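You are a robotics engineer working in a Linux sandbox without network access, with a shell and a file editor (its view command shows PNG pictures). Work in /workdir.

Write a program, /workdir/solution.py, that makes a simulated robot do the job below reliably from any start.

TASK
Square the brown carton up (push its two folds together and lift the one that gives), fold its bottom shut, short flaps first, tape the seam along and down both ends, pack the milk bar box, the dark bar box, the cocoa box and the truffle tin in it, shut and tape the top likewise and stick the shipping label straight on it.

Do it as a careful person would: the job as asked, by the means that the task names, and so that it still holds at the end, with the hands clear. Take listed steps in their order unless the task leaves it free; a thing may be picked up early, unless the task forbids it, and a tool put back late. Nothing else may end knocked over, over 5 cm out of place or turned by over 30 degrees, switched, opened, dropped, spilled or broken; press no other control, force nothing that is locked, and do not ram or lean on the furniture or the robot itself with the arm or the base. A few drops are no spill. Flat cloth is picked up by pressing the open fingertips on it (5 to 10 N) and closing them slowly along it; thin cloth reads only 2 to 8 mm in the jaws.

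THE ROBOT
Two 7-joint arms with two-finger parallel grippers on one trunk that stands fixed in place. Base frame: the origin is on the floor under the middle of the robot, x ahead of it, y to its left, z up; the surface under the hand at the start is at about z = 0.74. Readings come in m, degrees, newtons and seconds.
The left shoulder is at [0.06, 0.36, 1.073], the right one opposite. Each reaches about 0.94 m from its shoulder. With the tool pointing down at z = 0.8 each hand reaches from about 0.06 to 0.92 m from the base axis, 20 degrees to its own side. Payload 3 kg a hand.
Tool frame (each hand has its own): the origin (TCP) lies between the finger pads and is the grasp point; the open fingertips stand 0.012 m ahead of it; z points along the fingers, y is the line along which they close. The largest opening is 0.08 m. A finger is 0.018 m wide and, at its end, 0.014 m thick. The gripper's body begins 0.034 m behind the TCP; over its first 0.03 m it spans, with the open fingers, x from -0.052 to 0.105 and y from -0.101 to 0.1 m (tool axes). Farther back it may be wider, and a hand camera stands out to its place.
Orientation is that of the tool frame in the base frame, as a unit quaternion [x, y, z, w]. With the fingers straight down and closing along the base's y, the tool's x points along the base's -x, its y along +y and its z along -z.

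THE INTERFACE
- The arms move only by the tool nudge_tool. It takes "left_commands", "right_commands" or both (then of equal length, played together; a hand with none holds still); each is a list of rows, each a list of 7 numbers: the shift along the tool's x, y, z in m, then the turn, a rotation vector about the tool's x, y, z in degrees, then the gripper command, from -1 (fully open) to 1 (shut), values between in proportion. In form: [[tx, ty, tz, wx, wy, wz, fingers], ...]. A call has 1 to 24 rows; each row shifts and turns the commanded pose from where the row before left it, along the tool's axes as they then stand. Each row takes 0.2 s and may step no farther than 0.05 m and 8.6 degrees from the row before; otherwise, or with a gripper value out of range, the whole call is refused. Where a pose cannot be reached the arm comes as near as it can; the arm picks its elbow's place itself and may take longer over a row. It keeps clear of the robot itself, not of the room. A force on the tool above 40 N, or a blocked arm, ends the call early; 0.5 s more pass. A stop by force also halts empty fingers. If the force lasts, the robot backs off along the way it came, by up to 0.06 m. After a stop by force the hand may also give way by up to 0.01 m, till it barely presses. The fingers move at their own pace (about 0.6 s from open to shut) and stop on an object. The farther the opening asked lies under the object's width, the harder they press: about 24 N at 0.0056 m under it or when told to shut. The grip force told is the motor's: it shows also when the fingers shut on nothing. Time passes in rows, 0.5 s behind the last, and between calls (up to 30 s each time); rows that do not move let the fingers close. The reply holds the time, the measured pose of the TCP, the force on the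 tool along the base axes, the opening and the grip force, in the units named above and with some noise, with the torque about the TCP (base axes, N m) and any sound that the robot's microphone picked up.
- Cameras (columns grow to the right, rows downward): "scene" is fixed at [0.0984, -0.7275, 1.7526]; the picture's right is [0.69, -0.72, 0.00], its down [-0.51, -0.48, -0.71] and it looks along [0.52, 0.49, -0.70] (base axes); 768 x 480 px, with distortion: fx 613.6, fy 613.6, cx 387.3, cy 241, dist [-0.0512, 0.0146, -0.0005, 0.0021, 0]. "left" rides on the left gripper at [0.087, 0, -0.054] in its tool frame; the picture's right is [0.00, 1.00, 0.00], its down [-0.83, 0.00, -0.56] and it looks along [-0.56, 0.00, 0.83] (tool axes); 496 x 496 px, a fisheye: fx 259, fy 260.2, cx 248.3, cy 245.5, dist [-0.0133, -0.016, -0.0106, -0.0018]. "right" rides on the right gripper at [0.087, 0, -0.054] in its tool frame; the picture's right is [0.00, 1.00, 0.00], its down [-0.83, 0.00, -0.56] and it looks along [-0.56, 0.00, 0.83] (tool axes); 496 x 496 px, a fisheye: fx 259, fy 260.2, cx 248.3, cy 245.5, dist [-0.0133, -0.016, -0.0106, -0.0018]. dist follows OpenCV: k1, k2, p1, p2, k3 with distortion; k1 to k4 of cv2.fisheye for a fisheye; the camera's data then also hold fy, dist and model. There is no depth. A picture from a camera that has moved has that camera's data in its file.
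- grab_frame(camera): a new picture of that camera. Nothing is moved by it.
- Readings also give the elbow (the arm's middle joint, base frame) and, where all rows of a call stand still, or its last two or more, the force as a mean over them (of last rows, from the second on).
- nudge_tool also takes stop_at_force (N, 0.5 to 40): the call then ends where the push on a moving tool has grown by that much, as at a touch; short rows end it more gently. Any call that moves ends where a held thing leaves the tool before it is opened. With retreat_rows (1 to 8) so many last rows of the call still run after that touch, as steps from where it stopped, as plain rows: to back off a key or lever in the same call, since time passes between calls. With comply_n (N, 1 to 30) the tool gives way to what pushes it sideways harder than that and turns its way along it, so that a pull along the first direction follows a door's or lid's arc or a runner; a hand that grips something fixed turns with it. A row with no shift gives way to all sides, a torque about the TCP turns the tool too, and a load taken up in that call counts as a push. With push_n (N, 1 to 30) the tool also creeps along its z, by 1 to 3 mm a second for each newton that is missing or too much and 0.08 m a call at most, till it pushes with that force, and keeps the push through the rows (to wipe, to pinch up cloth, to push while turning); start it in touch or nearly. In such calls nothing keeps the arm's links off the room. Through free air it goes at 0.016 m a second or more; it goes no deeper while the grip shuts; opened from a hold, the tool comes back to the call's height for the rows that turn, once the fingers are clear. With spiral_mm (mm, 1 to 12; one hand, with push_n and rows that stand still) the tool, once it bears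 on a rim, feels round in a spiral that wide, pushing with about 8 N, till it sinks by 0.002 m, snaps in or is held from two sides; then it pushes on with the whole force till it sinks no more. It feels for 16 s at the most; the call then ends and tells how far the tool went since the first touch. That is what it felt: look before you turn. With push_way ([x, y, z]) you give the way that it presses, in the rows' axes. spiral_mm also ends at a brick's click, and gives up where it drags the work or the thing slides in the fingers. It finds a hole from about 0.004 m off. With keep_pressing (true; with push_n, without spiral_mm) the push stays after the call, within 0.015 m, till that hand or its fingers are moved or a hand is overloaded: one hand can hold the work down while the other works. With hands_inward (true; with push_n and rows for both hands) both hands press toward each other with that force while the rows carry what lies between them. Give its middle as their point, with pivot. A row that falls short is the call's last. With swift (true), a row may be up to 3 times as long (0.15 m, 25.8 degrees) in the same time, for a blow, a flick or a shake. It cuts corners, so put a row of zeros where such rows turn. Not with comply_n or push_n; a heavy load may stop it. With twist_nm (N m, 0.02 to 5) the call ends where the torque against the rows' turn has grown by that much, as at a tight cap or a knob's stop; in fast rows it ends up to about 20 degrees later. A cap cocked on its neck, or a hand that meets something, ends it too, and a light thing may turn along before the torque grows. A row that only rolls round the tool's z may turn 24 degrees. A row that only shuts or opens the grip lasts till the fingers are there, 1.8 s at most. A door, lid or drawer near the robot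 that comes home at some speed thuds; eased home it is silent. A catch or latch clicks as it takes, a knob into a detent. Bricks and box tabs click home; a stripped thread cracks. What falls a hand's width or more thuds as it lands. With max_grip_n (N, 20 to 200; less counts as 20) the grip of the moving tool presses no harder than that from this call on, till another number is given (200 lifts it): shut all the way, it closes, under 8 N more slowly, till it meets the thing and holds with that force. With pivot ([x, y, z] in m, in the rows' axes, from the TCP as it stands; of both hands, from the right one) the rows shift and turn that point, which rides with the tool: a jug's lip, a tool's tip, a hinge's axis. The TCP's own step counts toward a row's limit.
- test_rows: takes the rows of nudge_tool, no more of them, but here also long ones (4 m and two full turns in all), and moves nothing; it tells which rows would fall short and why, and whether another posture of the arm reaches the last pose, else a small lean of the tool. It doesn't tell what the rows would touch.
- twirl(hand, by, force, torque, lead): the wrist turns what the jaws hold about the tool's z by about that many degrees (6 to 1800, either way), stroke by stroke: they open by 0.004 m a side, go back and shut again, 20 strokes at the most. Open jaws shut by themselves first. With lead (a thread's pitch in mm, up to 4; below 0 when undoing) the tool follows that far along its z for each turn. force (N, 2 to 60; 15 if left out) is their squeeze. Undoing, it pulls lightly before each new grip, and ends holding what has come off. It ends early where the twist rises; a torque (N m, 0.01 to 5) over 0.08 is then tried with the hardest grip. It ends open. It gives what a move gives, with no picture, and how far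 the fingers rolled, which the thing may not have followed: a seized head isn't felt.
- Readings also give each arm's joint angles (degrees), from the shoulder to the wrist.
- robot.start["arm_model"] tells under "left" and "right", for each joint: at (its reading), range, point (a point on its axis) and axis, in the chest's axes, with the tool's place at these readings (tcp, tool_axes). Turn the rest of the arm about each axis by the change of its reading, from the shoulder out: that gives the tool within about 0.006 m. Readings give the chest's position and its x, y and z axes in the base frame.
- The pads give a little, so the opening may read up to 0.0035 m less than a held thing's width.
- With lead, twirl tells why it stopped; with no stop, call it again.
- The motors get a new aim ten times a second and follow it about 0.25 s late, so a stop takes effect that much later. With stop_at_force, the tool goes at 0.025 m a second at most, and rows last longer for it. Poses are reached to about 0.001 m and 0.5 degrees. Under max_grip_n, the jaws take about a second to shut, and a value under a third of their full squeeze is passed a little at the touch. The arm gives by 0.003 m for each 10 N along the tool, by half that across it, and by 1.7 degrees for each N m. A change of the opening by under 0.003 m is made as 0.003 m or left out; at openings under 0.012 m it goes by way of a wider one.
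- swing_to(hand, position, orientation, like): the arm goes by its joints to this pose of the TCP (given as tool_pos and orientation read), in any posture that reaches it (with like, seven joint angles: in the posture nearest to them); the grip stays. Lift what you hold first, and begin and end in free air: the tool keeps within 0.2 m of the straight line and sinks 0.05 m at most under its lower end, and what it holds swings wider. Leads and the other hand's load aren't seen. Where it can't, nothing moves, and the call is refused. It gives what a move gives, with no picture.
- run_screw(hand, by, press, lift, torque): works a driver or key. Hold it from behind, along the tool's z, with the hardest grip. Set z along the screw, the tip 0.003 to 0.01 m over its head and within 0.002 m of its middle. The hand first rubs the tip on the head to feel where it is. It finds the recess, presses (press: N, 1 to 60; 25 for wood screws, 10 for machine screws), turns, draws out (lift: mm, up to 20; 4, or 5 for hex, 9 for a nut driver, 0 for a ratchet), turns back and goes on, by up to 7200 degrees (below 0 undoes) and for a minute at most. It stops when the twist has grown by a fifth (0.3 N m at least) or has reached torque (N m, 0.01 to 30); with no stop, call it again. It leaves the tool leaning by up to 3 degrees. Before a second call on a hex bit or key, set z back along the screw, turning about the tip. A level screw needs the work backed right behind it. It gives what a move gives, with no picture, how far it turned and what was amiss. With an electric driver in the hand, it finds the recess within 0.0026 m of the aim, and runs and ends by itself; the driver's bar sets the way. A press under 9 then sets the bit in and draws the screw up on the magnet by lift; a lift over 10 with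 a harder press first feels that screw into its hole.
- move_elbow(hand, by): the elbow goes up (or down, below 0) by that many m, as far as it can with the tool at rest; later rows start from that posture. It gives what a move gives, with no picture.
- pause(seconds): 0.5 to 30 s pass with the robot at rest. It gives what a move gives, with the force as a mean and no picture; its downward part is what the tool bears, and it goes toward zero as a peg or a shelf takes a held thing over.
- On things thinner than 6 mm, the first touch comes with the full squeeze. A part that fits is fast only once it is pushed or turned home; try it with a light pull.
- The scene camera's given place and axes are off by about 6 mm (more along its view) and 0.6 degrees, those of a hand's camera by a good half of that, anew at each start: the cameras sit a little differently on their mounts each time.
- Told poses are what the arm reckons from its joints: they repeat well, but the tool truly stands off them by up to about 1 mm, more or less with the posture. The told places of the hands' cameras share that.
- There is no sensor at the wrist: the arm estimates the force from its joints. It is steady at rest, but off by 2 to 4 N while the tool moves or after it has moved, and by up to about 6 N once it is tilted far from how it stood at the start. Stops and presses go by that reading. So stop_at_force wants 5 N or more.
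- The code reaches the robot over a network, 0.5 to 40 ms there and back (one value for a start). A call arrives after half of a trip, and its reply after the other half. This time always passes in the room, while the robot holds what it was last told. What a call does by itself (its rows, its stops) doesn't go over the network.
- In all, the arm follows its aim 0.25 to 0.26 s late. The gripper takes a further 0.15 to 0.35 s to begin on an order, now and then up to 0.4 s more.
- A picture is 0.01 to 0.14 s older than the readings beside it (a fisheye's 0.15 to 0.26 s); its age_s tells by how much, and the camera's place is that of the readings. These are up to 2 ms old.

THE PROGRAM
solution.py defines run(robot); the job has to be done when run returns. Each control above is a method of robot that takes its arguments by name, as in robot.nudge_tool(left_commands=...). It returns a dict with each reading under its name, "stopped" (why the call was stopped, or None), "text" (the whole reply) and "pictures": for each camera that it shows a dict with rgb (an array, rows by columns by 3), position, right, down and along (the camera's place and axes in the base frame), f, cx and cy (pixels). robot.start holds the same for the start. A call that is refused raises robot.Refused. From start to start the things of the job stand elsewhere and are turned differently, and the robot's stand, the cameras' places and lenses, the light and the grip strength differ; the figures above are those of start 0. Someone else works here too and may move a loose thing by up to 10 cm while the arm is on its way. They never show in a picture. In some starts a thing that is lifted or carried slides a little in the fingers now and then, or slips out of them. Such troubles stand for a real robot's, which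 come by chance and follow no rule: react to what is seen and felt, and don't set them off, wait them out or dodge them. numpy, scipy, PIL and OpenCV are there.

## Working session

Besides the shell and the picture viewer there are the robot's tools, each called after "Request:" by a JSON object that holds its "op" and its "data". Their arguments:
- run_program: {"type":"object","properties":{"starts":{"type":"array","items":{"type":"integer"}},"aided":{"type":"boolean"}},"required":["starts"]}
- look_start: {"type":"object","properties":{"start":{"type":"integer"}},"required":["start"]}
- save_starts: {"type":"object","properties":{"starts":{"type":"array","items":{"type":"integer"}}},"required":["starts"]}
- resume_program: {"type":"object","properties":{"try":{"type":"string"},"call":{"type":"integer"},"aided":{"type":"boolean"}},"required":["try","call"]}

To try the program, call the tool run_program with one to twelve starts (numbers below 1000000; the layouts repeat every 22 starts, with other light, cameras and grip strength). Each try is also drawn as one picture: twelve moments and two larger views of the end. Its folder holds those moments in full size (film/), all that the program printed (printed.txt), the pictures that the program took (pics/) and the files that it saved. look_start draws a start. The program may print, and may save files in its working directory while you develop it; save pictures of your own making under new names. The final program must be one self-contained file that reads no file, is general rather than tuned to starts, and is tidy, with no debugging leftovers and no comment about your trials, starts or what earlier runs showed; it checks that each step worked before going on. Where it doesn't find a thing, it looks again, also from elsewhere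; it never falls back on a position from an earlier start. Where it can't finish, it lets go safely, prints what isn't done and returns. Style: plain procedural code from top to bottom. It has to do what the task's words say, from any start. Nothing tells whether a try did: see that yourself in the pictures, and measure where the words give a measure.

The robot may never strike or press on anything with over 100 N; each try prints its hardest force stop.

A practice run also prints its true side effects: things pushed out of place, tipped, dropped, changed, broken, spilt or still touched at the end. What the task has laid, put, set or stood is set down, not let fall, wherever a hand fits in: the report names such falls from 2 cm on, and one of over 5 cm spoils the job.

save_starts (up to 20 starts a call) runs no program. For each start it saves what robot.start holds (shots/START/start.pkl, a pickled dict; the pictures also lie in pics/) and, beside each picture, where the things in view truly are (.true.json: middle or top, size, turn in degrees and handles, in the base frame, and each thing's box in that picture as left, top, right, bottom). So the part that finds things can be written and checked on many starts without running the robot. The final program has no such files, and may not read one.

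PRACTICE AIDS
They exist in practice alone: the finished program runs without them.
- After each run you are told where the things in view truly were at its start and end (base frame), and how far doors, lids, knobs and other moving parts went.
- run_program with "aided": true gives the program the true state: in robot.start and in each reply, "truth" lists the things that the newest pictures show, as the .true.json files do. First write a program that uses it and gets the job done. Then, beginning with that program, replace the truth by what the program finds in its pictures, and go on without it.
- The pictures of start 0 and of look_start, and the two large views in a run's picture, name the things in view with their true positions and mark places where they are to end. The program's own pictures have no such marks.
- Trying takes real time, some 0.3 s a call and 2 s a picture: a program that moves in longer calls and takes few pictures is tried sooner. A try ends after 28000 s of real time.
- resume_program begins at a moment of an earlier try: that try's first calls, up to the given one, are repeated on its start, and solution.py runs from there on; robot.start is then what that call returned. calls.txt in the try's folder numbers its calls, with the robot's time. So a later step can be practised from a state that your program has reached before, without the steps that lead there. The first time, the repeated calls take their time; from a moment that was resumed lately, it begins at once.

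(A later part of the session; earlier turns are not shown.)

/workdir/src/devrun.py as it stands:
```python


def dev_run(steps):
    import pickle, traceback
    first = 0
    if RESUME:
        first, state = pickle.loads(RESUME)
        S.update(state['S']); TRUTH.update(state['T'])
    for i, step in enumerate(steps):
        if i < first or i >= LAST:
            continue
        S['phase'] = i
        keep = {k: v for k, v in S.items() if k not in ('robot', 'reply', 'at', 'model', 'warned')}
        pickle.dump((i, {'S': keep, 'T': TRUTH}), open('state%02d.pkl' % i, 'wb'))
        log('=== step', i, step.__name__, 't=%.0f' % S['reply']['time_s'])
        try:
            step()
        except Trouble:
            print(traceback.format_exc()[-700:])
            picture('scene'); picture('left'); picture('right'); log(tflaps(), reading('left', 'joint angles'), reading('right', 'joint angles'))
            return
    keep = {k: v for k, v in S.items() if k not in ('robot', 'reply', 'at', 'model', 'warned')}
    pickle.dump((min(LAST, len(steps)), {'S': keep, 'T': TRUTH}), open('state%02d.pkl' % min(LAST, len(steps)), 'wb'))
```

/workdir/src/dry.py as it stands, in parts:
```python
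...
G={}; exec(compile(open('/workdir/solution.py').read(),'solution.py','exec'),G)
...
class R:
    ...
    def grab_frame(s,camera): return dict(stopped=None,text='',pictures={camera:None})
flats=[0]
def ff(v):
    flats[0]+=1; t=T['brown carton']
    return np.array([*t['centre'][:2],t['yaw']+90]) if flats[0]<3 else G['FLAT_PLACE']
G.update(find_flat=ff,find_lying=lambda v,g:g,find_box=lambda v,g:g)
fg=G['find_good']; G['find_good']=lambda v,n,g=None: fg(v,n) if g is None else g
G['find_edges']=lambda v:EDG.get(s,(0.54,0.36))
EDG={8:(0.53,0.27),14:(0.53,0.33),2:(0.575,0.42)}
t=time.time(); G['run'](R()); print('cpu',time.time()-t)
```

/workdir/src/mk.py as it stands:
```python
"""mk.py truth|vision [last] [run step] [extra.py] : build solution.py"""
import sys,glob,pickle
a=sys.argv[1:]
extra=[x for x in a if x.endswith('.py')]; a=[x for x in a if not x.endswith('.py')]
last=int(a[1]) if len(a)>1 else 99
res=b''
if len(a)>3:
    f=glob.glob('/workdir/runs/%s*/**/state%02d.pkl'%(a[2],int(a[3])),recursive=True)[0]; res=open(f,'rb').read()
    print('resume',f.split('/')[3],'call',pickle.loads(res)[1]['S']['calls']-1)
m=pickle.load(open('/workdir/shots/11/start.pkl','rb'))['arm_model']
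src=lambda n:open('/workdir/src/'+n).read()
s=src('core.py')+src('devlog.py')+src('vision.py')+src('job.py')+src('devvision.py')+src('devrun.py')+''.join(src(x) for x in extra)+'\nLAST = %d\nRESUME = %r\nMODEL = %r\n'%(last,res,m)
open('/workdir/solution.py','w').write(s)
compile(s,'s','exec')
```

```bash
cd /workdir; python3 - <<'E'
s=open('src/dry.py').read()
a=s.index('flats=[0]')
s=s[:a]+'''flats=[0]
def ff(v,g=None):
    flats[0]+=1; t=T['brown carton']
    return np.array([*t['centre'][:2],t['yaw']+90]) if flats[0]<3 else G['FLAT_PLACE']
tp=lambda n,d=0:np.array([*T[n]['centre'][:2],T[n]['yaw']+d])
G.update(find_flat=ff,find_lying=lambda v,p,a:(p,a),find_box=lambda v,g:g,picture=lambda h:None,calibrate=lambda *a:None,
  find_good=lambda v,n,g=None: tp(n) if g is None else g, find_gun=lambda v,g=None: tp('red tape gun') if g is None else g, find_label=lambda v,g=None:tp('shipping label',90))
G['find_edges']=lambda v:EDG.get(s,(0.54,0.36))
EDG={8:(0.53,0.27),14:(0.53,0.33),2:(0.588,0.42)}
if len(sys.argv)>2: G['log']=lambda *a: print(*a) if a[0] in('move','slide','astray') else None
t=time.time(); G['run'](R()); print('cpu %.1f'%(time.time()-t))
'''
open('src/dry.py','w').write(s)
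E
python3 src/dry.py 3 | cut -c1-170 | grep -v "placed\|^#[0-9]*     " | tail -50; for s in 0 2 8 14; do python3 src/dry.py $s q | cut -c1-170; done
```

```text
#0 === step 0 survey t=0
#11 === step 1 make_room t=17
#11 move milk bar box [ 0.61   0.017 29.   ] -> [ 0.603  0.084 29.   ]
#23 move dark bar box [ 0.746 -0.005 20.   ] -> [ 0.767  0.225 20.   ]
#35 move cocoa box [   0.723    0.105 -116.   ] -> [   0.743    0.107 -206.   ]
#48 astray []
#48 === step 2 pop_open t=56
#58 drag dp[0. 0. 0.] dr[-0.  0. -0.] F[0 0 0] g80.0/0 -0.0030
#73 === step 3 square_up t=115
#80 swing right [ 0.55  -0.36   1.058] [  0 -17  -9 154 123  46 -56] [-34 -19  24 155 125  54 -50]
#90 === step 4 square t=144
#108 === step 5 fold_short_flaps t=188
#118 === step 6 fold_long_flaps t=216
#133 === step 7 tape_seam t=243
#137 gun grip dp[ 0.  0. -0.] dr[-0. -0.  0.] F[0 0 0] g22.0/0
#141 swing right [ 0.734 -0.428  1.092] [-53  30  39  98  61  69  50] [-23  24   2  97  75  81  46]
#146 hold dp[ 0.  0. -0.] dr[-0. -0. -0.] F[0 0 0] g30.0/0
#147 gun off [ -67.228 -347.289 -249.707]
#158 side hold dp[ 0.  0. -0.] dr[-0.  0.  0.] F[0 0 0] g60.0/0
   #167 LIMIT right [-5, -14, 29, 170, 145, 73, -66]
#179 cut 58.0 heard: ripheard: ripheard: ripheard: ripheard: ripheard: ripheard: ripheard: rip 6 6 6 1* 1 1 1 1*** 1 1 1 1 1 1 1 2** 2 2
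#183 swing left [0.5  0.4  1.08] [-121   35  124  135  -30   69   19] [ -5 -18   0 137   0  61  -5]
#194 === step 8 turn_over t=318
#195 swing left [ 0.729 -0.065  1.064] [  -6   59   45   62   44   69 -105] [   8   52   17   61   68   79 -110]
#199 clamp dp[ 0.  0. -0.] dr[ 0.  0. -0.] F[0 0 0] g80.0/0 dp[-0. -0. -0.] dr[ 0.  0. -0.] F[0 0 0] g80.0/0
#210 === step 9 open_top t=366
#223 swing left [ 0.493 -0.016  1.085] [-19   0  60 118   1  53  -4] [ 40   0   0 118   0  53  -4]
#234 === step 10 <lambda> t=415
#251 === step 11 <lambda> t=434
#269 === step 12 <lambda> t=461
#288 === step 13 <lambda> t=492
#305 === step 14 fold_short_flaps t=516
#315 === step 15 bring_back t=546
#327 === step 16 fold_long_flaps t=565
#342 === step 17 tape_seam t=592
#346 gun grip dp[ 0.  0. -0.] dr[-0. -0.  0.] F[0 0 0] g22.0/0
#354 hold dp[ 0.  0. -0.] dr[-0. -0. -0.] F[0 0 0] g30.0/0
#355 gun off [ -67.228 -347.289 -175.907]
#366 side hold dp[ 0.  0. -0.] dr[-0.  0.  0.] F[0 0 0] g60.0/0
#387 cut 58.0 heard: ripheard: ripheard: ripheard: ripheard: ripheard: ripheard: ripheard: rip 6 6 6 1* 1 1 1 1*** 1 1 1 1 1 1 1 2** 2 2
#400 swing left [ 0.538 -0.053  1.085] [-16  19  63 105 -20  58   8] [ 40   9   0 106   0  56  -4]
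#402 === step 18 stick_label t=666
#405 swing left [0.739 0.145 1.015] [ 42  25 -34 110 -67  -4  -7] [ 53  27 -42 117 -28  -8 -41]
#433 [0.869, 0.136, 0.815] -94.0 [0.814, 0.816]
cpu 2.8
move milk bar box [ 0.729  0.124 82.   ] -> [ 0.72   0.131 52.   ]
move dark bar box [   0.736    0.031 -175.   ] -> [   0.627    0.225 -175.   ]
astray []
   #154 LIMIT right [-5, -14, 29, 170, 145, 73, -66]
cpu 2.8
astray []
   #130 LIMIT right [-5, -14, 29, 170, 145, 73, -66]
   #236 LIMIT left [-32, 33, 46, 108, -10, 20, -208]
cpu 2.3
move cocoa box [   0.691    0.033 -112.   ] -> [  0.691   0.133 -82.   ]
move truffle tin [  0.793  -0.021 -18.   ] -> [  0.86    0.181 -18.   ]
astray []
   #154 LIMIT right [-5, -14, 29, 170, 145, 73, -66]
cpu 2.9
move milk bar box [  0.676  -0.032 -86.   ] -> [  0.594   0.083 -56.   ]
move dark bar box [ 0.762  0.002 98.   ] -> None
move cocoa box [ 0.817  0.198 51.   ] -> [ 0.812  0.198 21.   ]
move dark bar box [ 0.762  0.002 98.   ] -> None
slide dark bar box [ 0.762  0.002 98.   ] -> [ 0.754  0.046 98.   ]
move dark bar box [ 0.754  0.046 98.   ] -> [  0.763   0.06  158.   ]
astray []
   #176 LIMIT right [-5, -14, 29, 170, 145, 73, -66]
   #247 LIMIT left [-55, 20, 79, 135, -10, 17, -208]
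cpu 3.8
```

Request:
{"op": "run_program", "data": {"starts": [2,8,14,0], "aided": true}}

```text
start 2: the program crashed; ended at 667 s after 390 calls; force stops 0; side effects: none; picture: runs/068_start2/film.png
truly, at the start (base frame, m): brown carton middle [0.699, -0.081, 0.742], turned -69.0 degrees; milk bar box middle [0.671, 0.136, 0.758], turned 91.0 degrees; brown carton inside top [0.657, -0.097, 0.818], turned -69.0 degrees; dark bar box middle [0.771, 0.092, 0.758], turned 7.0 degrees; cocoa box middle [0.789, 0.193, 0.758], turned 140.0 degrees; truffle tin middle [0.657, 0.298, 0.758], turned 135.0 degrees; shipping label middle [0.915, 0.199, 0.815], turned -74.0 degrees; brown carton left bottom flap middle [0.607, -0.079, 0.748], turned to 0.0 degrees (shut 90.0, open 0.0); brown carton front bottom flap middle [0.616, -0.113, 0.742], turned to 0.0 degrees (shut 90.0, open 0.0); brown carton back bottom flap middle [0.67, -0.253, 0.751], turned to 0.0 degrees (shut 90.0, open 0.0); brown carton left wall middle [0.686, -0.048, 0.748], turned to 2.0 degrees (shut 90.0, open 0.0); brown carton back wall middle [0.753, -0.221, 0.751], turned to 178.0 degrees (shut 90.0, open 0.0); brown carton left top flap middle [0.765, -0.018, 0.748], turned to 0.0 degrees (shut 90.0, open 0.0); brown carton front top flap middle [0.782, -0.049, 0.742], turned to 0.0 degrees (shut 90.0, open 0.0); brown carton back top flap middle [0.836, -0.189, 0.751], turned to 0.0 degrees (shut 90.0, open 0.0)
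truly, at the end (base frame, m): brown carton middle [0.598, -0.231, 0.792], turned 143.0 degrees; milk bar box middle [0.675, -0.217, 0.765], turned 52.0 degrees; brown carton inside top [0.644, -0.17, 0.748], turned 143.0 degrees; dark bar box middle [0.584, -0.148, 0.765], turned -126.0 degrees; cocoa box middle [0.634, -0.179, 0.762], turned 52.0 degrees; truffle tin middle [0.66, 0.301, 0.758], turned 155.0 degrees; shipping label middle [0.915, 0.199, 0.815], turned -74.0 degrees; brown carton front top flap middle [0.584, -0.25, 0.873], turned to -39.4 degrees (shut 90.0, open 0.0); brown carton right top flap middle [0.53, -0.085, 0.866], turned to -44.6 degrees (shut 90.0, open 0.0); label feeder middle [0.94, 0.206, 0.777], turned -74.0 degrees; brown carton left top flap middle [0.753, -0.25, 0.867], turned to -43.7 degrees (shut 90.0, open 0.0); brown carton back top flap middle [0.697, -0.09, 0.876], turned to -29.0 degrees (shut 90.0, open 0.0); brown carton right wall middle [0.553, -0.1, 0.792], turned to 87.5 degrees (shut 90.0, open 0.0); brown carton left wall middle [0.731, -0.235, 0.792], turned to 87.5 degrees (shut 90.0, open 0.0); brown carton right bottom flap middle [0.584, -0.122, 0.745], turned to 89.7 degrees (shut 90.0, open 0.0); brown carton back wall middle [0.686, -0.105, 0.792], turned to 92.5 degrees (shut 90.0, open 0.0)
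truly, parts that move: brown carton left bottom flap turns from 90 (shut) to 0 (open) degrees: 0 at the start, 0 to 124.4 on the way, 89.7 at the end; brown carton front bottom flap turns from 90 (shut) to 0 (open) degrees: 0 at the start, -62.2 to 90.3 on the way, 90 at the end; brown carton back bottom flap turns from 90 (shut) to 0 (open) degrees: 0 at the start, -62.2 to 90.3 on the way, 90 at the end; brown carton left wall turns from 90 (shut) to 0 (open) degrees: 2 at the start, 2 to 134.8 on the way, 87.5 at the end; brown carton back wall turns from 90 (shut) to 0 (open) degrees: 178 at the start, 45.2 to 178 on the way, 92.5 at the end; brown carton left top flap turns from 90 (shut) to 0 (open) degrees: 0 at the start, -88.5 to 0 on the way, -43.7 at the end; brown carton front top flap turns from 90 (shut) to 0 (open) degrees: 0 at the start, -80.4 to 11.8 on the way, -39.4 at the end; brown carton back top flap turns from 90 (shut) to 0 (open) degrees: 0 at the start, -61.9 to 4.2 on the way, -29 at the end
g_back, fold_long_flaps, tape_seam, stick_label]
                         ~~~~^^^^^^
  File "solution.py", line 1350, in pack
    rise('left')
    ~~~~^^^^^^^^
  File "solution.py", line 669, in rise
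    go(**{hand: [at_height(S['aim'][hand], max(top, S['aim'][hand][0][2]))] for hand in hands})
    ~~^^^^^^^^^^^^^^^^^^^^^^^^^^^^^^^^^^^^^^^^^^^^^^^^^^^^^^^^^^^^^^^^^^^^^^^^^^^^^^^^^^^^^^^^^
  File "solution.py", line 181, in go
    raise Trouble('a move was stopped: %s' % reply['stopped'])
<run_path>.Trouble: a move was stopped: stopped in row 4 (left hand): the held thing left the tool; the commanded pose is now the measured one

Traceback (most recent call last):
  File "solution.py", line 1545, in dev_run
    step()
    ~~~~^^
  File "solution.py", line 1471, in <lambda>
    *[(lambda name=name: pack(name)) for name in GOODS], fold_short_flaps, bring_back, fold_long_flaps, tape_seam, stick_label]
                         ~~~~^^^^^^
  File "solution.py", line 1350, in pack
    rise('left')
    ~~~~^^^^^^^^
  File "solution.py", line 669, in rise
    go(**{hand: [at_height(S['aim'][hand], max(top, S['aim'][hand][0][2]))] for hand in hands})
    ~~^^^^^^^^^^^^^^^^^^^^^^^^^^^^^^^^^^^^^^^^^^^^^^^^^^^^^^^^^^^^^^^^^^^^^^^^^^^^^^^^^^^^^^^^^
  File "solution.py", line 181, in go
    raise Trouble('a move was stopped: %s' % reply['stopped'])
<run_path>.Trouble: a move was stopped: stopped in row 4 (left hand): the held thing left the tool; the commanded pose is now the measured one

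During handling of the above exception, another exception occurred:

Traceback (most recent call last):
  File "solution.py", line 1480, in run
    dev_run(STEPS)
    ~~~~~~~^^^^^^^
  File "solution.py", line 1548, in dev_run
    picture('scene'); picture('left'); picture('right'); log(tflaps(), reading('left', 'joint angles'), reading('right', 'joint angles'))
    ~~~~~~~^^^^^^^^^
  File "solution.py", line 358, in picture
    keep_shot(hand, shot)  # DEV
    ~~~~~~~~~^^^^^^^^^^^^
  File "solution.py", line 1487, in keep_shot
    pickle.dump(dict(meta, rgb=shot['rgb'], hand=hand, tool=S['at'][hand], jaws=float(reading(hand, 'finger_gap')), truth=dict(TRUTH), t=S['reply']['time_s'],
                                                            ~~~~~~~^^^^^^
KeyError: 'scene'

start 8: the program ran to its end; ended at 1058 s after 610 calls; force stops 0; side effects: none; picture: runs/068_start8/film.png
truly, at the start (base frame, m): brown carton middle [0.664, -0.25, 0.742], turned -61.0 degrees; milk bar box middle [0.599, 0.072, 0.758], turned -100.0 degrees; brown carton inside top [0.625, -0.271, 0.818], turned -61.0 degrees; dark bar box middle [0.808, 0.117, 0.758], turned 159.0 degrees; cocoa box middle [0.691, 0.033, 0.758], turned -112.0 degrees; truffle tin middle [0.793, -0.021, 0.758], turned -18.0 degrees; shipping label middle [0.91, -0.05, 0.815], turned -101.0 degrees; brown carton left bottom flap middle [0.572, -0.26, 0.748], turned to 0.0 degrees (shut 90.0, open 0.0); brown carton front bottom flap middle [0.586, -0.293, 0.742], turned to 0.0 degrees (shut 90.0, open 0.0); brown carton left wall middle [0.647, -0.219, 0.748], turned to 2.0 degrees (shut 90.0, open 0.0); brown carton left top flap middle [0.721, -0.178, 0.748], turned to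 0.0 degrees (shut 90.0, open 0.0); brown carton front top flap middle [0.741, -0.206, 0.742], turned to 0.0 degrees (shut 90.0, open 0.0); brown carton back bottom flap middle [0.659, -0.424, 0.751], turned to 0.0 degrees (shut 90.0, open 0.0); brown carton back wall middle [0.737, -0.381, 0.751], turned to 178.0 degrees (shut 90.0, open 0.0); brown carton right bottom flap middle [0.68, -0.453, 0.744], turned to -0.0 degrees (shut 90.0, open 0.0); brown carton right wall middle [0.754, -0.411, 0.744], turned to 2.0 degrees (shut 90.0, open 0.0)
truly, at the end (base frame, m): brown carton middle [0.665, -0.274, 0.792], turned 162.0 degrees; shipping label middle [0.693, -0.168, 0.845], turned -108.0 degrees; brown carton right top flap middle [0.616, -0.176, 0.839], turned to 89.8 degrees (shut 90.0, open 0.0); brown carton front top flap middle [0.676, -0.238, 0.843], turned to 90.1 degrees (shut 90.0, open 0.0); brown carton back top flap middle [0.694, -0.162, 0.843], turned to 90.1 degrees (shut 90.0, open 0.0); brown carton right wall middle [0.579, -0.166, 0.792], turned to 87.7 degrees (shut 90.0, open 0.0); brown carton back wall middle [0.706, -0.126, 0.792], turned to 92.3 degrees (shut 90.0, open 0.0); brown carton left top flap middle [0.755, -0.224, 0.839], turned to 89.8 degrees (shut 90.0, open 0.0); brown carton left wall middle [0.792, -0.234, 0.792], turned to 87.7 degrees (shut 90.0, open 0.0)
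truly, parts that move: brown carton left bottom flap turns from 90 (shut) to 0 (open) degrees: 0 at the start, 0 to 122.3 on the way, 89.7 at the end; brown carton front bottom flap turns from 90 (shut) to 0 (open) degrees: 0 at the start, -61.5 to 90.3 on the way, 90 at the end; brown carton left wall turns from 90 (shut) to 0 (open) degrees: 2 at the start, 2 to 134 on the way, 87.7 at the end; brown carton left top flap turns from 90 (shut) to 0 (open) degrees: 0 at the start, -87.2 to 129.2 on the way, 89.8 at the end; brown carton front top flap turns from 90 (shut) to 0 (open) degrees: 0 at the start, -79.9 to 90.3 on the way, 90.1 at the end; brown carton back bottom flap turns from 90 (shut) to 0 (open) degrees: 0 at the start, -61.6 to 90.3 on the way, 90 at the end; brown carton back wall turns from 90 (shut) to 0 (open) degrees: 178 at the start, 46 to 178 on the way, 92.3 at the end; brown carton right bottom flap turns from 90 (shut) to 0 (open) degrees: -0 at the start, -0 to 129.5 on the way, 89.7 at the end
0.4  1.7] dr[ 0.  -0.1  0.3] F[0 1 2] g51.7/38 [0.586, -0.148, 0.782] 22 KB=90 KT=-29 FB=90 FT=-39 LB=90 RB=90 RT=-45
#383     [0.585, -0.145, 0.765] 0
#391 box (0.640 -0.166 -37) e(0.6 0.9 0.6) q0.89 a93 [-45 -46 -29 -35] true a88 [-44, -43, -29, -39]
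#391 === step 12 <lambda> t=674
   #406 >> stopped in row 1 (left hand): the force on the tool changed by as much as was asked; the commanded pose now lies on the row's line, as far along as th
#408 placed cocoa box False dp[0. 0. 0.] dr[0. 0. 0.] F[-1  0  1] g50.8/38 [0.627, -0.182, 0.778] 24 KB=90 KT=-29 FB=90 FT=-39 LB=90 LW=88 RB=90
#412     [0.629, -0.179, 0.762] 0
#420 box (0.640 -0.166 -37) e(0.4 0.5 0.5) q0.89 a93 [-45 -45 -30 -34] true a88 [-44, -43, -29, -39]
#420 === step 13 <lambda> t=714
#424 truff (0.855 0.195 13) e(-4.6 1.6 0.0) q0.73
   #436 >> stopped in row 1 (left hand): the force on the tool changed by as much as was asked; the commanded pose now lies on the row's line, as far along as th
#438 placed truffle tin False dp[0. 0. 0.] dr[0. 0. 0.] F[-1  1  3] g55.8/38 [0.639, -0.171, 0.798] 0 KB=90 KT=-29 FB=90 FT=-39 LB=90 LW=88 RB=90
#442     [0.639, -0.171, 0.798] 0
#450 box (0.640 -0.166 -37) e(0.9 0.7 0.7) q0.92 a92 [-45 -46 -29 -35] true a88 [-44, -43, -29, -39]
#450 === step 14 fold_short_flaps t=759
#464 box (0.641 -0.166 -39) e(0.2 0.2 -0.5) q0.86 a93 [ 67  64 -30 -36] true a88 [64, 67, -29, -40]
#464 === step 15 bring_back t=788
#480 box (0.684 -0.199 -18) e(-0.8 0.6 -0.3) q0.82 a93 [ 67  64 -30 -28] true a88 [64, 67, -29, -36]
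#480 === step 16 fold_long_flaps t=812
#499 box (0.685 -0.196 -18) e(-0.0 2.6 -0.3) q0.94 a93 [86 83 53 47] true a88 [89, 88, 50, 46]
#499 === step 17 tape_seam t=850
#503 gun (0.738 -0.697 15) e(0.6 -1.5 0.4) q0.97
#505 gun grip dp[ 0.   0.5 -0.1] dr[-0.   0.2  0.1] F[ 1 -1 -1] g21.9/38
#513 hold dp[ 0.2 -0.1  5.6] dr[-0.  -0.2 -0.3] F[-2  0 10] g30.5/0
#517 gun off [ 1.317 -0.11   1.624]
#530 side hold dp[1.4 1.7 9.2] dr[-0.1  0.   0.1] F[-5  3 17] g60.8/2
   #554 >> heard: snap
#554 cut 50.0 heard: snap 6 6 6 4 4 4 4 4 4 4 4 4 4 6 6 2 2 2
#567 swing left [ 0.538 -0.05   1.085] [-19  20  66 106 -22  59   9] [ 40   9   0 106   0  56  -4]
#573 box (0.685 -0.198 -18) e(-0.1 1.8 -0.4) q0.89 a93 [89 90 86 91] true a88 [90, 90, 90, 90]
#573 === step 18 stick_label t=977
#577 label (0.909 -0.047 -11) e(-1.2 3.3 0.1) q1.00
#610 box (0.686 -0.198 -18) e(0.0 2.1 -0.1) q0.87 a93 [88 88 86 89] true a88 [90, 90, 90, 90]
#610 [0.693, -0.168, 0.845] -108.0 [0.845, 0.845]

start 14: the program crashed; ended at 209 s after 142 calls; force stops 0; side effects: pk carton back is still touched; pk carton back bottom is still touched; pk carton back top is still touched; picture: runs/068_start14/film.png
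truly, at the start (base frame, m): brown carton middle [0.672, -0.282, 0.742], turned -57.0 degrees; milk bar box middle [0.676, -0.032, 0.758], turned -86.0 degrees; brown carton inside top [0.634, -0.307, 0.818], turned -57.0 degrees; dark bar box middle [0.762, 0.002, 0.758], turned 98.0 degrees; cocoa box middle [0.817, 0.198, 0.758], turned 51.0 degrees; truffle tin middle [0.679, 0.141, 0.758], turned -85.0 degrees; shipping label middle [0.863, 0.006, 0.815], turned -106.0 degrees; brown carton left bottom flap middle [0.581, -0.3, 0.748], turned to 0.0 degrees (shut 90.0, open 0.0); brown carton front bottom flap middle [0.597, -0.331, 0.742], turned to 0.0 degrees (shut 90.0, open 0.0); brown carton left wall middle [0.652, -0.253, 0.748], turned to 2.0 degrees (shut 90.0, open 0.0); brown carton left top flap middle [0.723, -0.206, 0.748], turned to 0.0 degrees (shut 90.0, open 0.0); brown carton back bottom flap middle [0.68, -0.456, 0.751], turned to 0.0 degrees (shut 90.0, open 0.0); brown carton front top flap middle [0.746, -0.233, 0.742], turned to 0.0 degrees (shut 90.0, open 0.0); label feeder middle [0.888, -0.002, 0.777], turned -106.0 degrees; brown carton back wall middle [0.754, -0.407, 0.751], turned to 178.0 degrees (shut 90.0, open 0.0)
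truly, at the end (base frame, m): milk bar box middle [0.606, 0.081, 0.758], turned -56.0 degrees; brown carton inside top [0.603, -0.216, 0.818], turned -83.0 degrees; dark bar box middle [0.773, 0.06, 0.758], turned 98.0 degrees; cocoa box middle [0.813, 0.194, 0.758], turned 20.0 degrees; truffle tin middle [0.679, 0.141, 0.758], turned -85.0 degrees; shipping label middle [0.863, 0.006, 0.815], turned -106.0 degrees; brown carton back wall middle [0.665, -0.36, 0.751], turned to 178.0 degrees (shut 90.0, open 0.0); brown carton right wall middle [0.669, -0.395, 0.744], turned to 2.0 degrees (shut 90.0, open 0.0); brown carton back bottom flap middle [0.577, -0.37, 0.751], turned to 0.1 degrees (shut 90.0, open 0.0); brown carton back top flap middle [0.753, -0.349, 0.751], turned to 0.0 degrees (shut 90.0, open 0.0); brown carton left wall middle [0.644, -0.176, 0.748], turned to 2.0 degrees (shut 90.0, open 0.0); brown carton front bottom flap middle [0.559, -0.221, 0.742], turned to 0.1 degrees (shut 90.0, open 0.0); brown carton front top flap middle [0.736, -0.201, 0.742], turned to 0.1 degrees (shut 90.0, open 0.0); brown carton right bottom flap middle [0.585, -0.405, 0.744], turned to -0.0 degrees (shut 90.0, open 0.0); brown carton right top flap middle [0.753, -0.385, 0.744], turned to 0.0 degrees (shut 90.0, open 0.0); brown carton left bottom flap middle [0.559, -0.186, 0.748], turned to 0.0 degrees (shut 90.0, open 0.0)
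truly, parts that move: brown carton left bottom flap turns from 90 (shut) to 0 (open) degrees: 0 at the start, 0 to 0 on the way, 0 at the end; brown carton front bottom flap turns from 90 (shut) to 0 (open) degrees: 0 at the start, 0 to 0.1 on the way, 0.1 at the end; brown carton left wall turns from 90 (shut) to 0 (open) degrees: 2 at the start, 2 to 2 on the way, 2 at the end; brown carton left top flap turns from 90 (shut) to 0 (open) degrees: 0 at the start, 0 to 0 on the way, 0 at the end; brown carton back bottom flap turns from 90 (shut) to 0 (open) degrees: 0 at the start, 0 to 0.1 on the way, 0.1 at the end; brown carton front top flap turns from 90 (shut) to 0 (open) degrees: 0 at the start, 0 to 0.1 on the way, 0.1 at the end; brown carton back wall turns from 90 (shut) to 0 (open) degrees: 178 at the start, 178 to 178 on the way, 178 at the end; brown carton back top flap turns from 90 (shut) to 0 (open) degrees: 0 at the start, 0 to 0 on the way, 0 at the end
d by as much as was asked; the commanded pose now lies on the row's line, as far along as t
#112 drag dp[ 1.5 -0.5  2.8] dr[0.  0.  0.6] F[ 2 -2  6] g79.9/0 0.0100
#120 flat (0.642 -0.211 12) e(-1.7 -1.3 0.7) q0.85
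   #125 >> stopped in row 1 (right hand): the force on the tool changed by as much as was asked; the commanded pose now lies on the row's line, as far along as t
#126 drag dp[0.8 0.5 3.1] dr[0.  0.  0.4] F[3 1 5] g79.7/0 0.0098
#134 flat (0.643 -0.211 10) e(-2.1 -0.8 0.8) q0.88
   #139 >> stopped in row 1 (right hand): the force on the tool changed by as much as was asked; the commanded pose now lies on the row's line, as far along as t
#140 drag dp[-0.1  0.1  2.9] dr[0.  0.  0.3] F[1 0 6] g79.9/0 0.0098
Traceback (most recent call last):
  File "solution.py", line 1545, in dev_run
    step()
    ~~~~^^
  File "solution.py", line 1449, in pop_open
    open_flat(place_flat(), 0.0165)
              ~~~~~~~~~~^^
  File "solution.py", line 745, in place_flat
    raise Trouble('the flat carton could not be slid into place')
<run_path>.Trouble: the flat carton could not be slid into place

Traceback (most recent call last):
  File "solution.py", line 1545, in dev_run
    step()
    ~~~~^^
  File "solution.py", line 1449, in pop_open
    open_flat(place_flat(), 0.0165)
              ~~~~~~~~~~^^
  File "solution.py", line 745, in place_flat
    raise Trouble('the flat carton could not be slid into place')
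<run_path>.Trouble: the flat carton could not be slid into place

During handling of the above exception, another exception occurred:

Traceback (most recent call last):
  File "solution.py", line 1480, in run
    dev_run(STEPS)
    ~~~~~~~^^^^^^^
  File "solution.py", line 1548, in dev_run
    picture('scene'); picture('left'); picture('right'); log(tflaps(), reading('left', 'joint angles'), reading('right', 'joint angles'))
    ~~~~~~~^^^^^^^^^
  File "solution.py", line 358, in picture
    keep_shot(hand, shot)  # DEV
    ~~~~~~~~~^^^^^^^^^^^^
  File "solution.py", line 1487, in keep_shot
    pickle.dump(dict(meta, rgb=shot['rgb'], hand=hand, tool=S['at'][hand], jaws=float(reading(hand, 'finger_gap')), truth=dict(TRUTH), t=S['reply']['time_s'],
                                                            ~~~~~~~^^^^^^
KeyError: 'scene'

start 0: the program ran to its end; ended at 1037 s after 623 calls; force stops 0; side effects: none; picture: runs/068_start0/film.png
truly, at the start (base frame, m): milk bar box middle [0.729, 0.124, 0.758], turned 82.0 degrees; brown carton inside top [0.685, -0.125, 0.818], turned -90.0 degrees; dark bar box middle [0.736, 0.031, 0.758], turned -175.0 degrees; cocoa box middle [0.746, 0.288, 0.758], turned -2.0 degrees; truffle tin middle [0.588, 0.124, 0.758], turned 180.0 degrees; shipping label middle [0.88, 0.1, 0.815], turned -90.0 degrees; brown carton back bottom flap middle [0.641, -0.275, 0.751], turned to 0.0 degrees (shut 90.0, open 0.0); brown carton right bottom flap middle [0.645, -0.31, 0.744], turned to -0.0 degrees (shut 90.0, open 0.0); brown carton back wall middle [0.73, -0.275, 0.751], turned to 178.0 degrees (shut 90.0, open 0.0); brown carton right wall middle [0.73, -0.31, 0.744], turned to 2.0 degrees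 (shut 90.0, open 0.0); brown carton front bottom flap middle [0.641, -0.125, 0.742], turned to 0.0 degrees (shut 90.0, open 0.0); brown carton left bottom flap middle [0.645, -0.09, 0.748], turned to 0.0 degrees (shut 90.0, open 0.0); brown carton back top flap middle [0.819, -0.275, 0.751], turned to 0.0 degrees (shut 90.0, open 0.0); brown carton left wall middle [0.73, -0.09, 0.748], turned to 2.0 degrees (shut 90.0, open 0.0); brown carton right top flap middle [0.815, -0.31, 0.744], turned to -0.0 degrees (shut 90.0, open 0.0); brown carton front top flap middle [0.819, -0.125, 0.742], turned to 0.0 degrees (shut 90.0, open 0.0)
truly, at the end (base frame, m): brown carton middle [0.663, -0.273, 0.792], turned 162.0 degrees; shipping label middle [0.697, -0.165, 0.845], turned -108.0 degrees; brown carton right top flap middle [0.614, -0.174, 0.839], turned to 89.9 degrees (shut 90.0, open 0.0); brown carton front top flap middle [0.675, -0.236, 0.843], turned to 90.2 degrees (shut 90.0, open 0.0); brown carton back top flap middle [0.693, -0.161, 0.843], turned to 90.2 degrees (shut 90.0, open 0.0); brown carton right wall middle [0.577, -0.164, 0.792], turned to 87.5 degrees (shut 90.0, open 0.0); brown carton back wall middle [0.705, -0.125, 0.792], turned to 92.5 degrees (shut 90.0, open 0.0); red tape gun middle [0.764, -0.514, 0.769], turned 11.0 degrees
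truly, parts that move: brown carton back bottom flap turns from 90 (shut) to 0 (open) degrees: 0 at the start, -62.5 to 90.3 on the way, 90 at the end; brown carton right bottom flap turns from 90 (shut) to 0 (open) degrees: -0 at the start, -0 to 129.3 on the way, 89.7 at the end; brown carton back wall turns from 90 (shut) to 0 (open) degrees: 178 at the start, 45.5 to 178 on the way, 92.5 at the end; brown carton right wall turns from 90 (shut) to 0 (open) degrees: 2 at the start, 2 to 134.5 on the way, 87.5 at the end; brown carton front bottom flap turns from 90 (shut) to 0 (open) degrees: 0 at the start, -61 to 90.3 on the way, 90 at the end; brown carton left bottom flap turns from 90 (shut) to 0 (open) degrees: 0 at the start, 0 to 123.4 on the way, 89.7 at the end; brown carton back top flap turns from 90 (shut) to 0 (open) degrees: 0 at the start, -61.7 to 90.3 on the way, 90.2 at the end; brown carton left wall turns from 90 (shut) to 0 (open) degrees: 2 at the start, 2 to 134.5 on the way, 87.5 at the end
  0.084 3.989]
#370 dark  (0.703 0.159 184) e(2.2 12.2 -0.2) q0.50
#390 placed dark bar box True dp[-1.3  0.7  0.4] dr[ 0.1  0.3 -0.3] F[-1 -1  0] g51.8/24 [0.589, -0.149, 0.782] 22 KB=90 KT=-29 FB=90 FT=-40 LB=90 RB=90 RT=-49
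#394     [0.588, -0.146, 0.765] 0
#402 box (0.644 -0.170 -38) e(0.8 0.0 -0.6) q0.89 a93 [-45 -42 -29 -36] true a87 [-44, -44, -29, -40]
#402 === step 12 <lambda> t=653
   #419 >> stopped in row 1 (left hand): the force on the tool changed by as much as was asked; the commanded pose now lies on the row's line, as far along as th
#421 placed cocoa box False dp[0. 0. 0.] dr[0. 0. 0.] F[1 1 1] g51.2/24 [0.637, -0.182, 0.778] 24 KB=90 KT=-29 FB=90 FT=-39 LB=90 LW=87 RB=90
#425     [0.639, -0.179, 0.762] 0
#433 box (0.644 -0.170 -38) e(0.8 -0.1 -0.6) q0.92 a93 [-45 -42 -29 -37] true a87 [-44, -44, -29, -39]
#433 === step 13 <lambda> t=702
#450 placed truffle tin True dp[0.8 0.4 1.1] dr[0.2 0.1 0.1] F[-3  0  3] g56.0/24 [0.641, -0.174, 0.798] 0 KB=90 KT=-29 FB=90 FT=-39 LB=90 LW=87 RB=90
#454     [0.641, -0.174, 0.798] 0
#462 box (0.644 -0.170 -38) e(1.0 -0.1 -0.5) q0.91 a93 [-45 -42 -29 -37] true a87 [-44, -44, -29, -39]
#462 === step 14 fold_short_flaps t=743
#476 box (0.644 -0.170 -38) e(-0.2 -0.6 -0.4) q0.91 a93 [ 65  65 -30 -37] true a87 [64, 68, -29, -40]
#476 === step 15 bring_back t=770
#492 box (0.685 -0.200 -18) e(-0.1 0.4 -0.3) q0.93 a93 [ 65  64 -29 -37] true a87 [64, 68, -29, -38]
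#492 === step 16 fold_long_flaps t=795
#511 box (0.685 -0.198 -18) e(-0.3 0.7 -0.5) q0.92 a93 [87 82 52 45] true a87 [89, 89, 51, 45]
#511 === step 17 tape_seam t=832
#515 gun (0.765 -0.630 -0) e(0.4 -1.3 -0.3) q0.97
#517 gun grip dp[ 0.4 -0.3 -0.2] dr[-0.1 -0.1  0. ] F[-1 -1  1] g22.0/24
#525 hold dp[ 1.2 -0.9  5.8] dr[-0.3 -0.1 -0.1] F[1 2 7] g30.6/2
#529 gun off [ 1.271 -0.771  0.374]
#543 side hold dp[ 1.1 -0.3  9.4] dr[-0.3 -0.1 -0.1] F[-5  4 18] g60.2/1
   #566 >> heard: snap
#566 cut 46.0 heard: snap 9 9 9 4 4 4 4 4 4 4 4 4 4 4 6 2 2 2
#579 swing left [ 0.538 -0.052  1.085] [-18  21  66 105 -23  60  10] [ 40   9   0 106   0  56  -4]
#585 box (0.686 -0.199 -19) e(0.6 0.4 -0.6) q0.96 a93 [89 86 87 88] true a88 [90, 90, 90, 90]
#585 === step 18 stick_label t=957
#589 label (0.881 0.100 -0) e(1.2 0.0 -0.1) q1.00
#590 swing left [0.751 0.1   1.015] [ 40  27 -26 105 -62   5  -8] [ 59  32 -45 111 -26  -1 -35]
#623 box (0.684 -0.198 -18) e(0.1 1.1 -0.5) q0.87 a93 [87 84 86 88] true a88 [90, 90, 90, 90]
#623 [0.697, -0.165, 0.845] -108.0 [0.845, 0.845]
```

```bash
cd /workdir
grep -v "stopped in row 1\|=== step" runs/068_start14/printed.txt | cut -c1-150 | head -50; echo; grep -v "stopped in row 1 \|=== step" runs/068_start2/printed.txt | cut -c1-150 | head -75
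```

```text
#13 mount right [ 2.3 -0.1  4.2  0.   0.1 -0. ] 2 0
#25 mount left [ 0.5  1.1  3.1 -0.  -0.1 -0.2] 2 0
#25 flat (0.671 -0.284 34) e(-0.4 -1.5 0.0) q0.79
#25 gun (0.741 -0.636 -1) e(-1.9 -0.2 0.1) q0.96
#25 dark  (0.767 0.002 99) e(4.6 -0.2 1.0) q0.65
#25 mount right [ 2.  -0.5  4.1 -0.2  0.2 -0.1] 2 2
#25 mount left [0.6 1.5 2.5 0.3 0.1 0. ] 2 5
#25 label (0.863 0.007 -16) e(0.5 0.7 -0.3) q1.00
#29 move milk bar box [ 0.676 -0.031 94.386] -> [  0.604   0.083 124.386]
#45 move dark bar box [ 0.762  0.003 98.005] -> None
#45 move cocoa box [ 0.817  0.199 50.818] -> [ 0.814  0.196 20.818]
#61 move dark bar box [ 0.762  0.003 98.057] -> None
#61 slide dark bar box [ 0.762  0.003 98.057] -> [ 0.772  0.062 98.057]
#70 astray []
#78 flat (0.671 -0.283 34) e(-0.2 -1.0 0.1) q0.86
#84 drag dp[ 0.8 -0.4  2.5] dr[ 0.   0.  -0.2] F[ 3 -3  7] g79.9/0 0.0103
#92 flat (0.637 -0.224 21) e(-1.1 -1.1 0.2) q0.85
#98 drag dp[1.3 0.3 2.8] dr[0. 0. 0.] F[ 2 -2  5] g79.7/0 0.0101
#106 flat (0.640 -0.213 15) e(-0.9 -1.0 0.2) q0.86
#112 drag dp[ 1.5 -0.5  2.8] dr[0.  0.  0.6] F[ 2 -2  6] g79.9/0 0.0100
#120 flat (0.642 -0.211 12) e(-1.7 -1.3 0.7) q0.85
#126 drag dp[0.8 0.5 3.1] dr[0.  0.  0.4] F[3 1 5] g79.7/0 0.0098
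#134 flat (0.643 -0.211 10) e(-2.1 -0.8 0.8) q0.88
#140 drag dp[-0.1  0.1  2.9] dr[0.  0.  0.3] F[1 0 6] g79.9/0 0.0098
Traceback (most recent call last):
  File "solution.py", line 1545, in dev_run
    step()
    ~~~~^^
  File "solution.py", line 1449, in pop_open
    open_flat(place_flat(), 0.0165)
              ~~~~~~~~~~^^
  File "solution.py", line 745, in place_flat
    raise Trouble('the flat carton could not be slid into place')
<run_path>.Trouble: the flat carton could not be slid into place

Traceback (most recent call last):
  File "solution.py", line 1545, in dev_run
    step()
    ~~~~^^
  File "solution.py", line 1449, in pop_open
    open_flat(place_flat(), 0.0165)
              ~~~~~~~~~~^^
  File "solution.py", line 745, in place_flat
    raise Trouble('the flat carton could not be slid into place')
<run_path>.Trouble: the flat carton could not be slid into place

During handling of the above exception, another exception occurred:

Traceback (most recent call last):

#13 mount right [ 1.2  0.4 -3.6 -0.  -0.  -0.3] 2 0
#25 mount left [ 0.1  4.   0.7 -0.1 -0.  -0.1] 2 0
#25 flat (0.699 -0.083 21) e(0.2 -1.8 0.1) q0.79
#25 gun (0.824 -0.532 12) e(-0.5 -0.7 0.6) q0.98
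#25 milk  (0.675 0.133 91) e(3.6 -2.6 -0.3) q0.75
#25 dark  (0.774 0.088 7) e(3.4 -4.4 0.2) q0.72
#25 truff (0.659 0.294 19) e(2.1 -4.2 0.0) q0.75
#25 mount right [ 0.3  0.3 -4.  -0.1  0.4 -0.4] 2 2
#25 mount left [-0.7  4.7 -0.3  0.5  0.4 -0.1] 2 5
#25 label (0.913 0.198 16) e(-1.8 -0.8 -0.5) q1.00
#29 astray []
#33 gun (0.826 -0.531 11) e(1.5 -0.3 0.5) q0.95
#35 gun grip dp[-1.4 -0.4 -0.1] dr[-0.   0.   0.4] F[-1 -1  1] g21.9/37
#50 flat (0.694 -0.082 22) e(-4.4 -1.3 1.0) q0.88
#56 drag dp[0.5 1.  3.1] dr[ 0.2 -0.1  0. ] F[2 3 9] g79.8/0 0.0102
#64 flat (0.658 -0.210 2) e(-4.0 0.1 0.9) q0.88
#83 lying (0.675 -0.224 29) e(-3.2 -0.6 0.1) q0.92 a42
#86 swing right [ 0.542 -0.361  1.061] [ -3 -19  -5 155 123  46 -55] [-34 -21  24 156 125  54 -49]
#100 box (0.672 -0.226 -45) e(-0.2 0.5 0.5) q0.83 a48 [-1 -1  1 -2] true a50 [0, 0, 0, 0]
#122 box (0.684 -0.200 -18) e(-1.9 1.4 -0.5) q0.82 a89 [  1   0 -27 -30] true a89 [0, 0, -29, -29]
#132 swing right [ 0.537 -0.347  1.159] [-108   41  122  125  -31   73  -17] [  0 -18   0 126   6  66 -47]
#137 box (0.682 -0.200 -19) e(-2.0 0.8 -0.7) q0.84 a89 [ 64  64 -27 -29] true a89 [64, 68, -29, -29]
#156 box (0.677 -0.214 -19) e(-2.3 0.1 -0.1) q0.84 a88 [75 76 44 48] true a88 [89, 88, 45, 48]
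#160 gun (0.825 -0.631 -0) e(1.2 -0.2 -0.0) q0.95
#162 gun grip dp[ 2.3  0.1 -0.2] dr[-0.1  0.1  0.2] F[ 0 -1  0] g21.9/37
#170 hold dp[ 0.5 -0.7  6. ] dr[-0.1  0.1 -0.1] F[-2  2 11] g30.7/2
#174 gun off [-0.168 -1.635  2.441]
#188 side hold dp[ 1.8  1.2 10.1] dr[-0.3 -0.   0. ] F[-4  0 21] g60.5/0
   #197 LIMIT right [-11, -17, 34, 172, 146, 74, -63]
   #213 >> heard: snap
#213 cut 50.0 heard: snap 6 6 6 6 6 6 6 6 6 6 6 6 6 6 6 6 6 6
#217 swing left [0.5  0.4  1.08] [-56 -27  46 136  21  64 -22] [ -5 -18   0 137   0  61  -5]
#232 box (0.679 -0.216 -18) e(-1.9 0.3 -0.5) q0.91 a87 [82 84 88 85] true a87 [90, 90, 90, 90]
#233 swing left [ 0.724 -0.081  1.064] [  -5   61   47   62   43   68 -105] [   9   53   17   60   68   79 -110]
#237 clamp dp[3.8 2.9 1.4] dr[ 0.  -0.2  0.2] F[2 5 2] g80.0/0 dp[-1.2 -2.4  0.2] dr[0.1 0.3 0.2] F[-1 -5  3] g80.0/0
#252 box (0.653 -0.190 -5) e(-2.2 0.4 0.1) q0.91 a92 [2 0 1 1] true a88 [1, 0, 1, 1]
#265 swing left [ 0.493 -0.016  1.085] [-17   0  58 118   0  53  -4] [ 40   0   0 118   0  53  -4]
#271 box (0.642 -0.163 -34) e(-0.4 0.6 0.6) q0.81 a92 [  1   1 -26 -40] true a88 [1, 0, -29, -40]
#279 swing left [ 0.495 -0.016  1.085] [-12   0  53 118   0  53  -4] [ 40   0   0 118   0  53  -4]
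#285 box (0.641 -0.167 -37) e(-0.5 0.0 0.3) q0.86 a92 [-45 -41 -27 -40] true a88 [-45, -44, -29, -39]
#302 placed milk bar box True dp[ 0.5 -0.3  0.8] dr[-0.3 -0.3  0. ] F[ 0 -1  1] g51.8/37 [0.674, -0.218, 0.782] 22 KB=90 KT=-29 FB=90 FT=-39 LB=90 LT=
#306     [0.675, -0.217, 0.765] 0
#314 box (0.641 -0.168 -37) e(-0.7 0.4 0.2) q0.84 a92 [-45 -41 -27 -40] true a88 [-44, -44, -29, -39]
#320 swing left [0.749 0.088 1.   ] [ -16   37   48   95  -62   45 -112] [  31   27  -10   99  -19   29 -134]
#334 placed dark bar box True dp[0.1 0.  0.5] dr[-0.1  0.2 -0.1] F[0 1 4] g51.7/36 [0.585, -0.151, 0.782] 23 KB=90 KT=-29 FB=90 FT=-39 LB=90 RB=90 RT=
#338     [0.584, -0.148, 0.765] 0
#346 box (0.642 -0.168 -37) e(-0.3 0.3 0.2) q0.86 a92 [-45 -41 -27 -40] true a88 [-45, -44, -29, -39]
   #352 LIMIT left [-33, 33, 47, 108, -10, 20, -209]
#365 placed cocoa box False dp[0. 0. 0.] dr[0. 0. 0.] F[ 1 -2  0] g50.9/36 [0.632, -0.182, 0.778] 24 KB=90 KT=-29 FB=90 FT=-39 LB=90 LW=88 RB=90
#369     [0.634, -0.179, 0.762] 0
#377 box (0.641 -0.168 -37) e(-0.8 0.4 0.1) q0.88 a92 [-45 -41 -27 -40] true a88 [-45, -44, -29, -39]
   #388 >> stopped in row 4 (left hand): the held thing left the tool; the commanded pose is now the measured one
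ame=name: pack(name)) for name in GOODS], fold_short_flaps, bring_back, fold_long_flaps, tape_seam, stick_label]
                         ~~~~^^^^^^
  File "solution.py", line 1350, in pack
    rise('left')
    ~~~~^^^^^^^^
  File "solution.py", line 669, in rise
    go(**{hand: [at_height(S['aim'][hand], max(top, S['aim'][hand][0][2]))] for hand in hands})
    ~~^^^^^^^^^^^^^^^^^^^^^^^^^^^^^^^^^^^^^^^^^^^^^^^^^^^^^^^^^^^^^^^^^^^^^^^^^^^^^^^^^^^^^^^^^
  File "solution.py", line 181, in go
    raise Trouble('a move was stopped: %s' % reply['stopped'])
<run_path>.Trouble: a move was stopped: stopped in row 4 (left hand): the held thing left the tool; the commanded pose is now the measured one

Traceback (most recent call last):
  File "solution.py", line 1545, in dev_run
    step()
    ~~~~^^
  File "solution.py", line 1471, in <lambda>
    *[(lambda name=name: pack(name)) for name in GOODS], fold_short_flaps, bring_back, fold_long_flaps, tape_seam, stick_label]
                         ~~~~^^^^^^
  File "solution.py", line 1350, in pack
    rise('left')
    ~~~~^^^^^^^^
  File "solution.py", line 669, in rise
```

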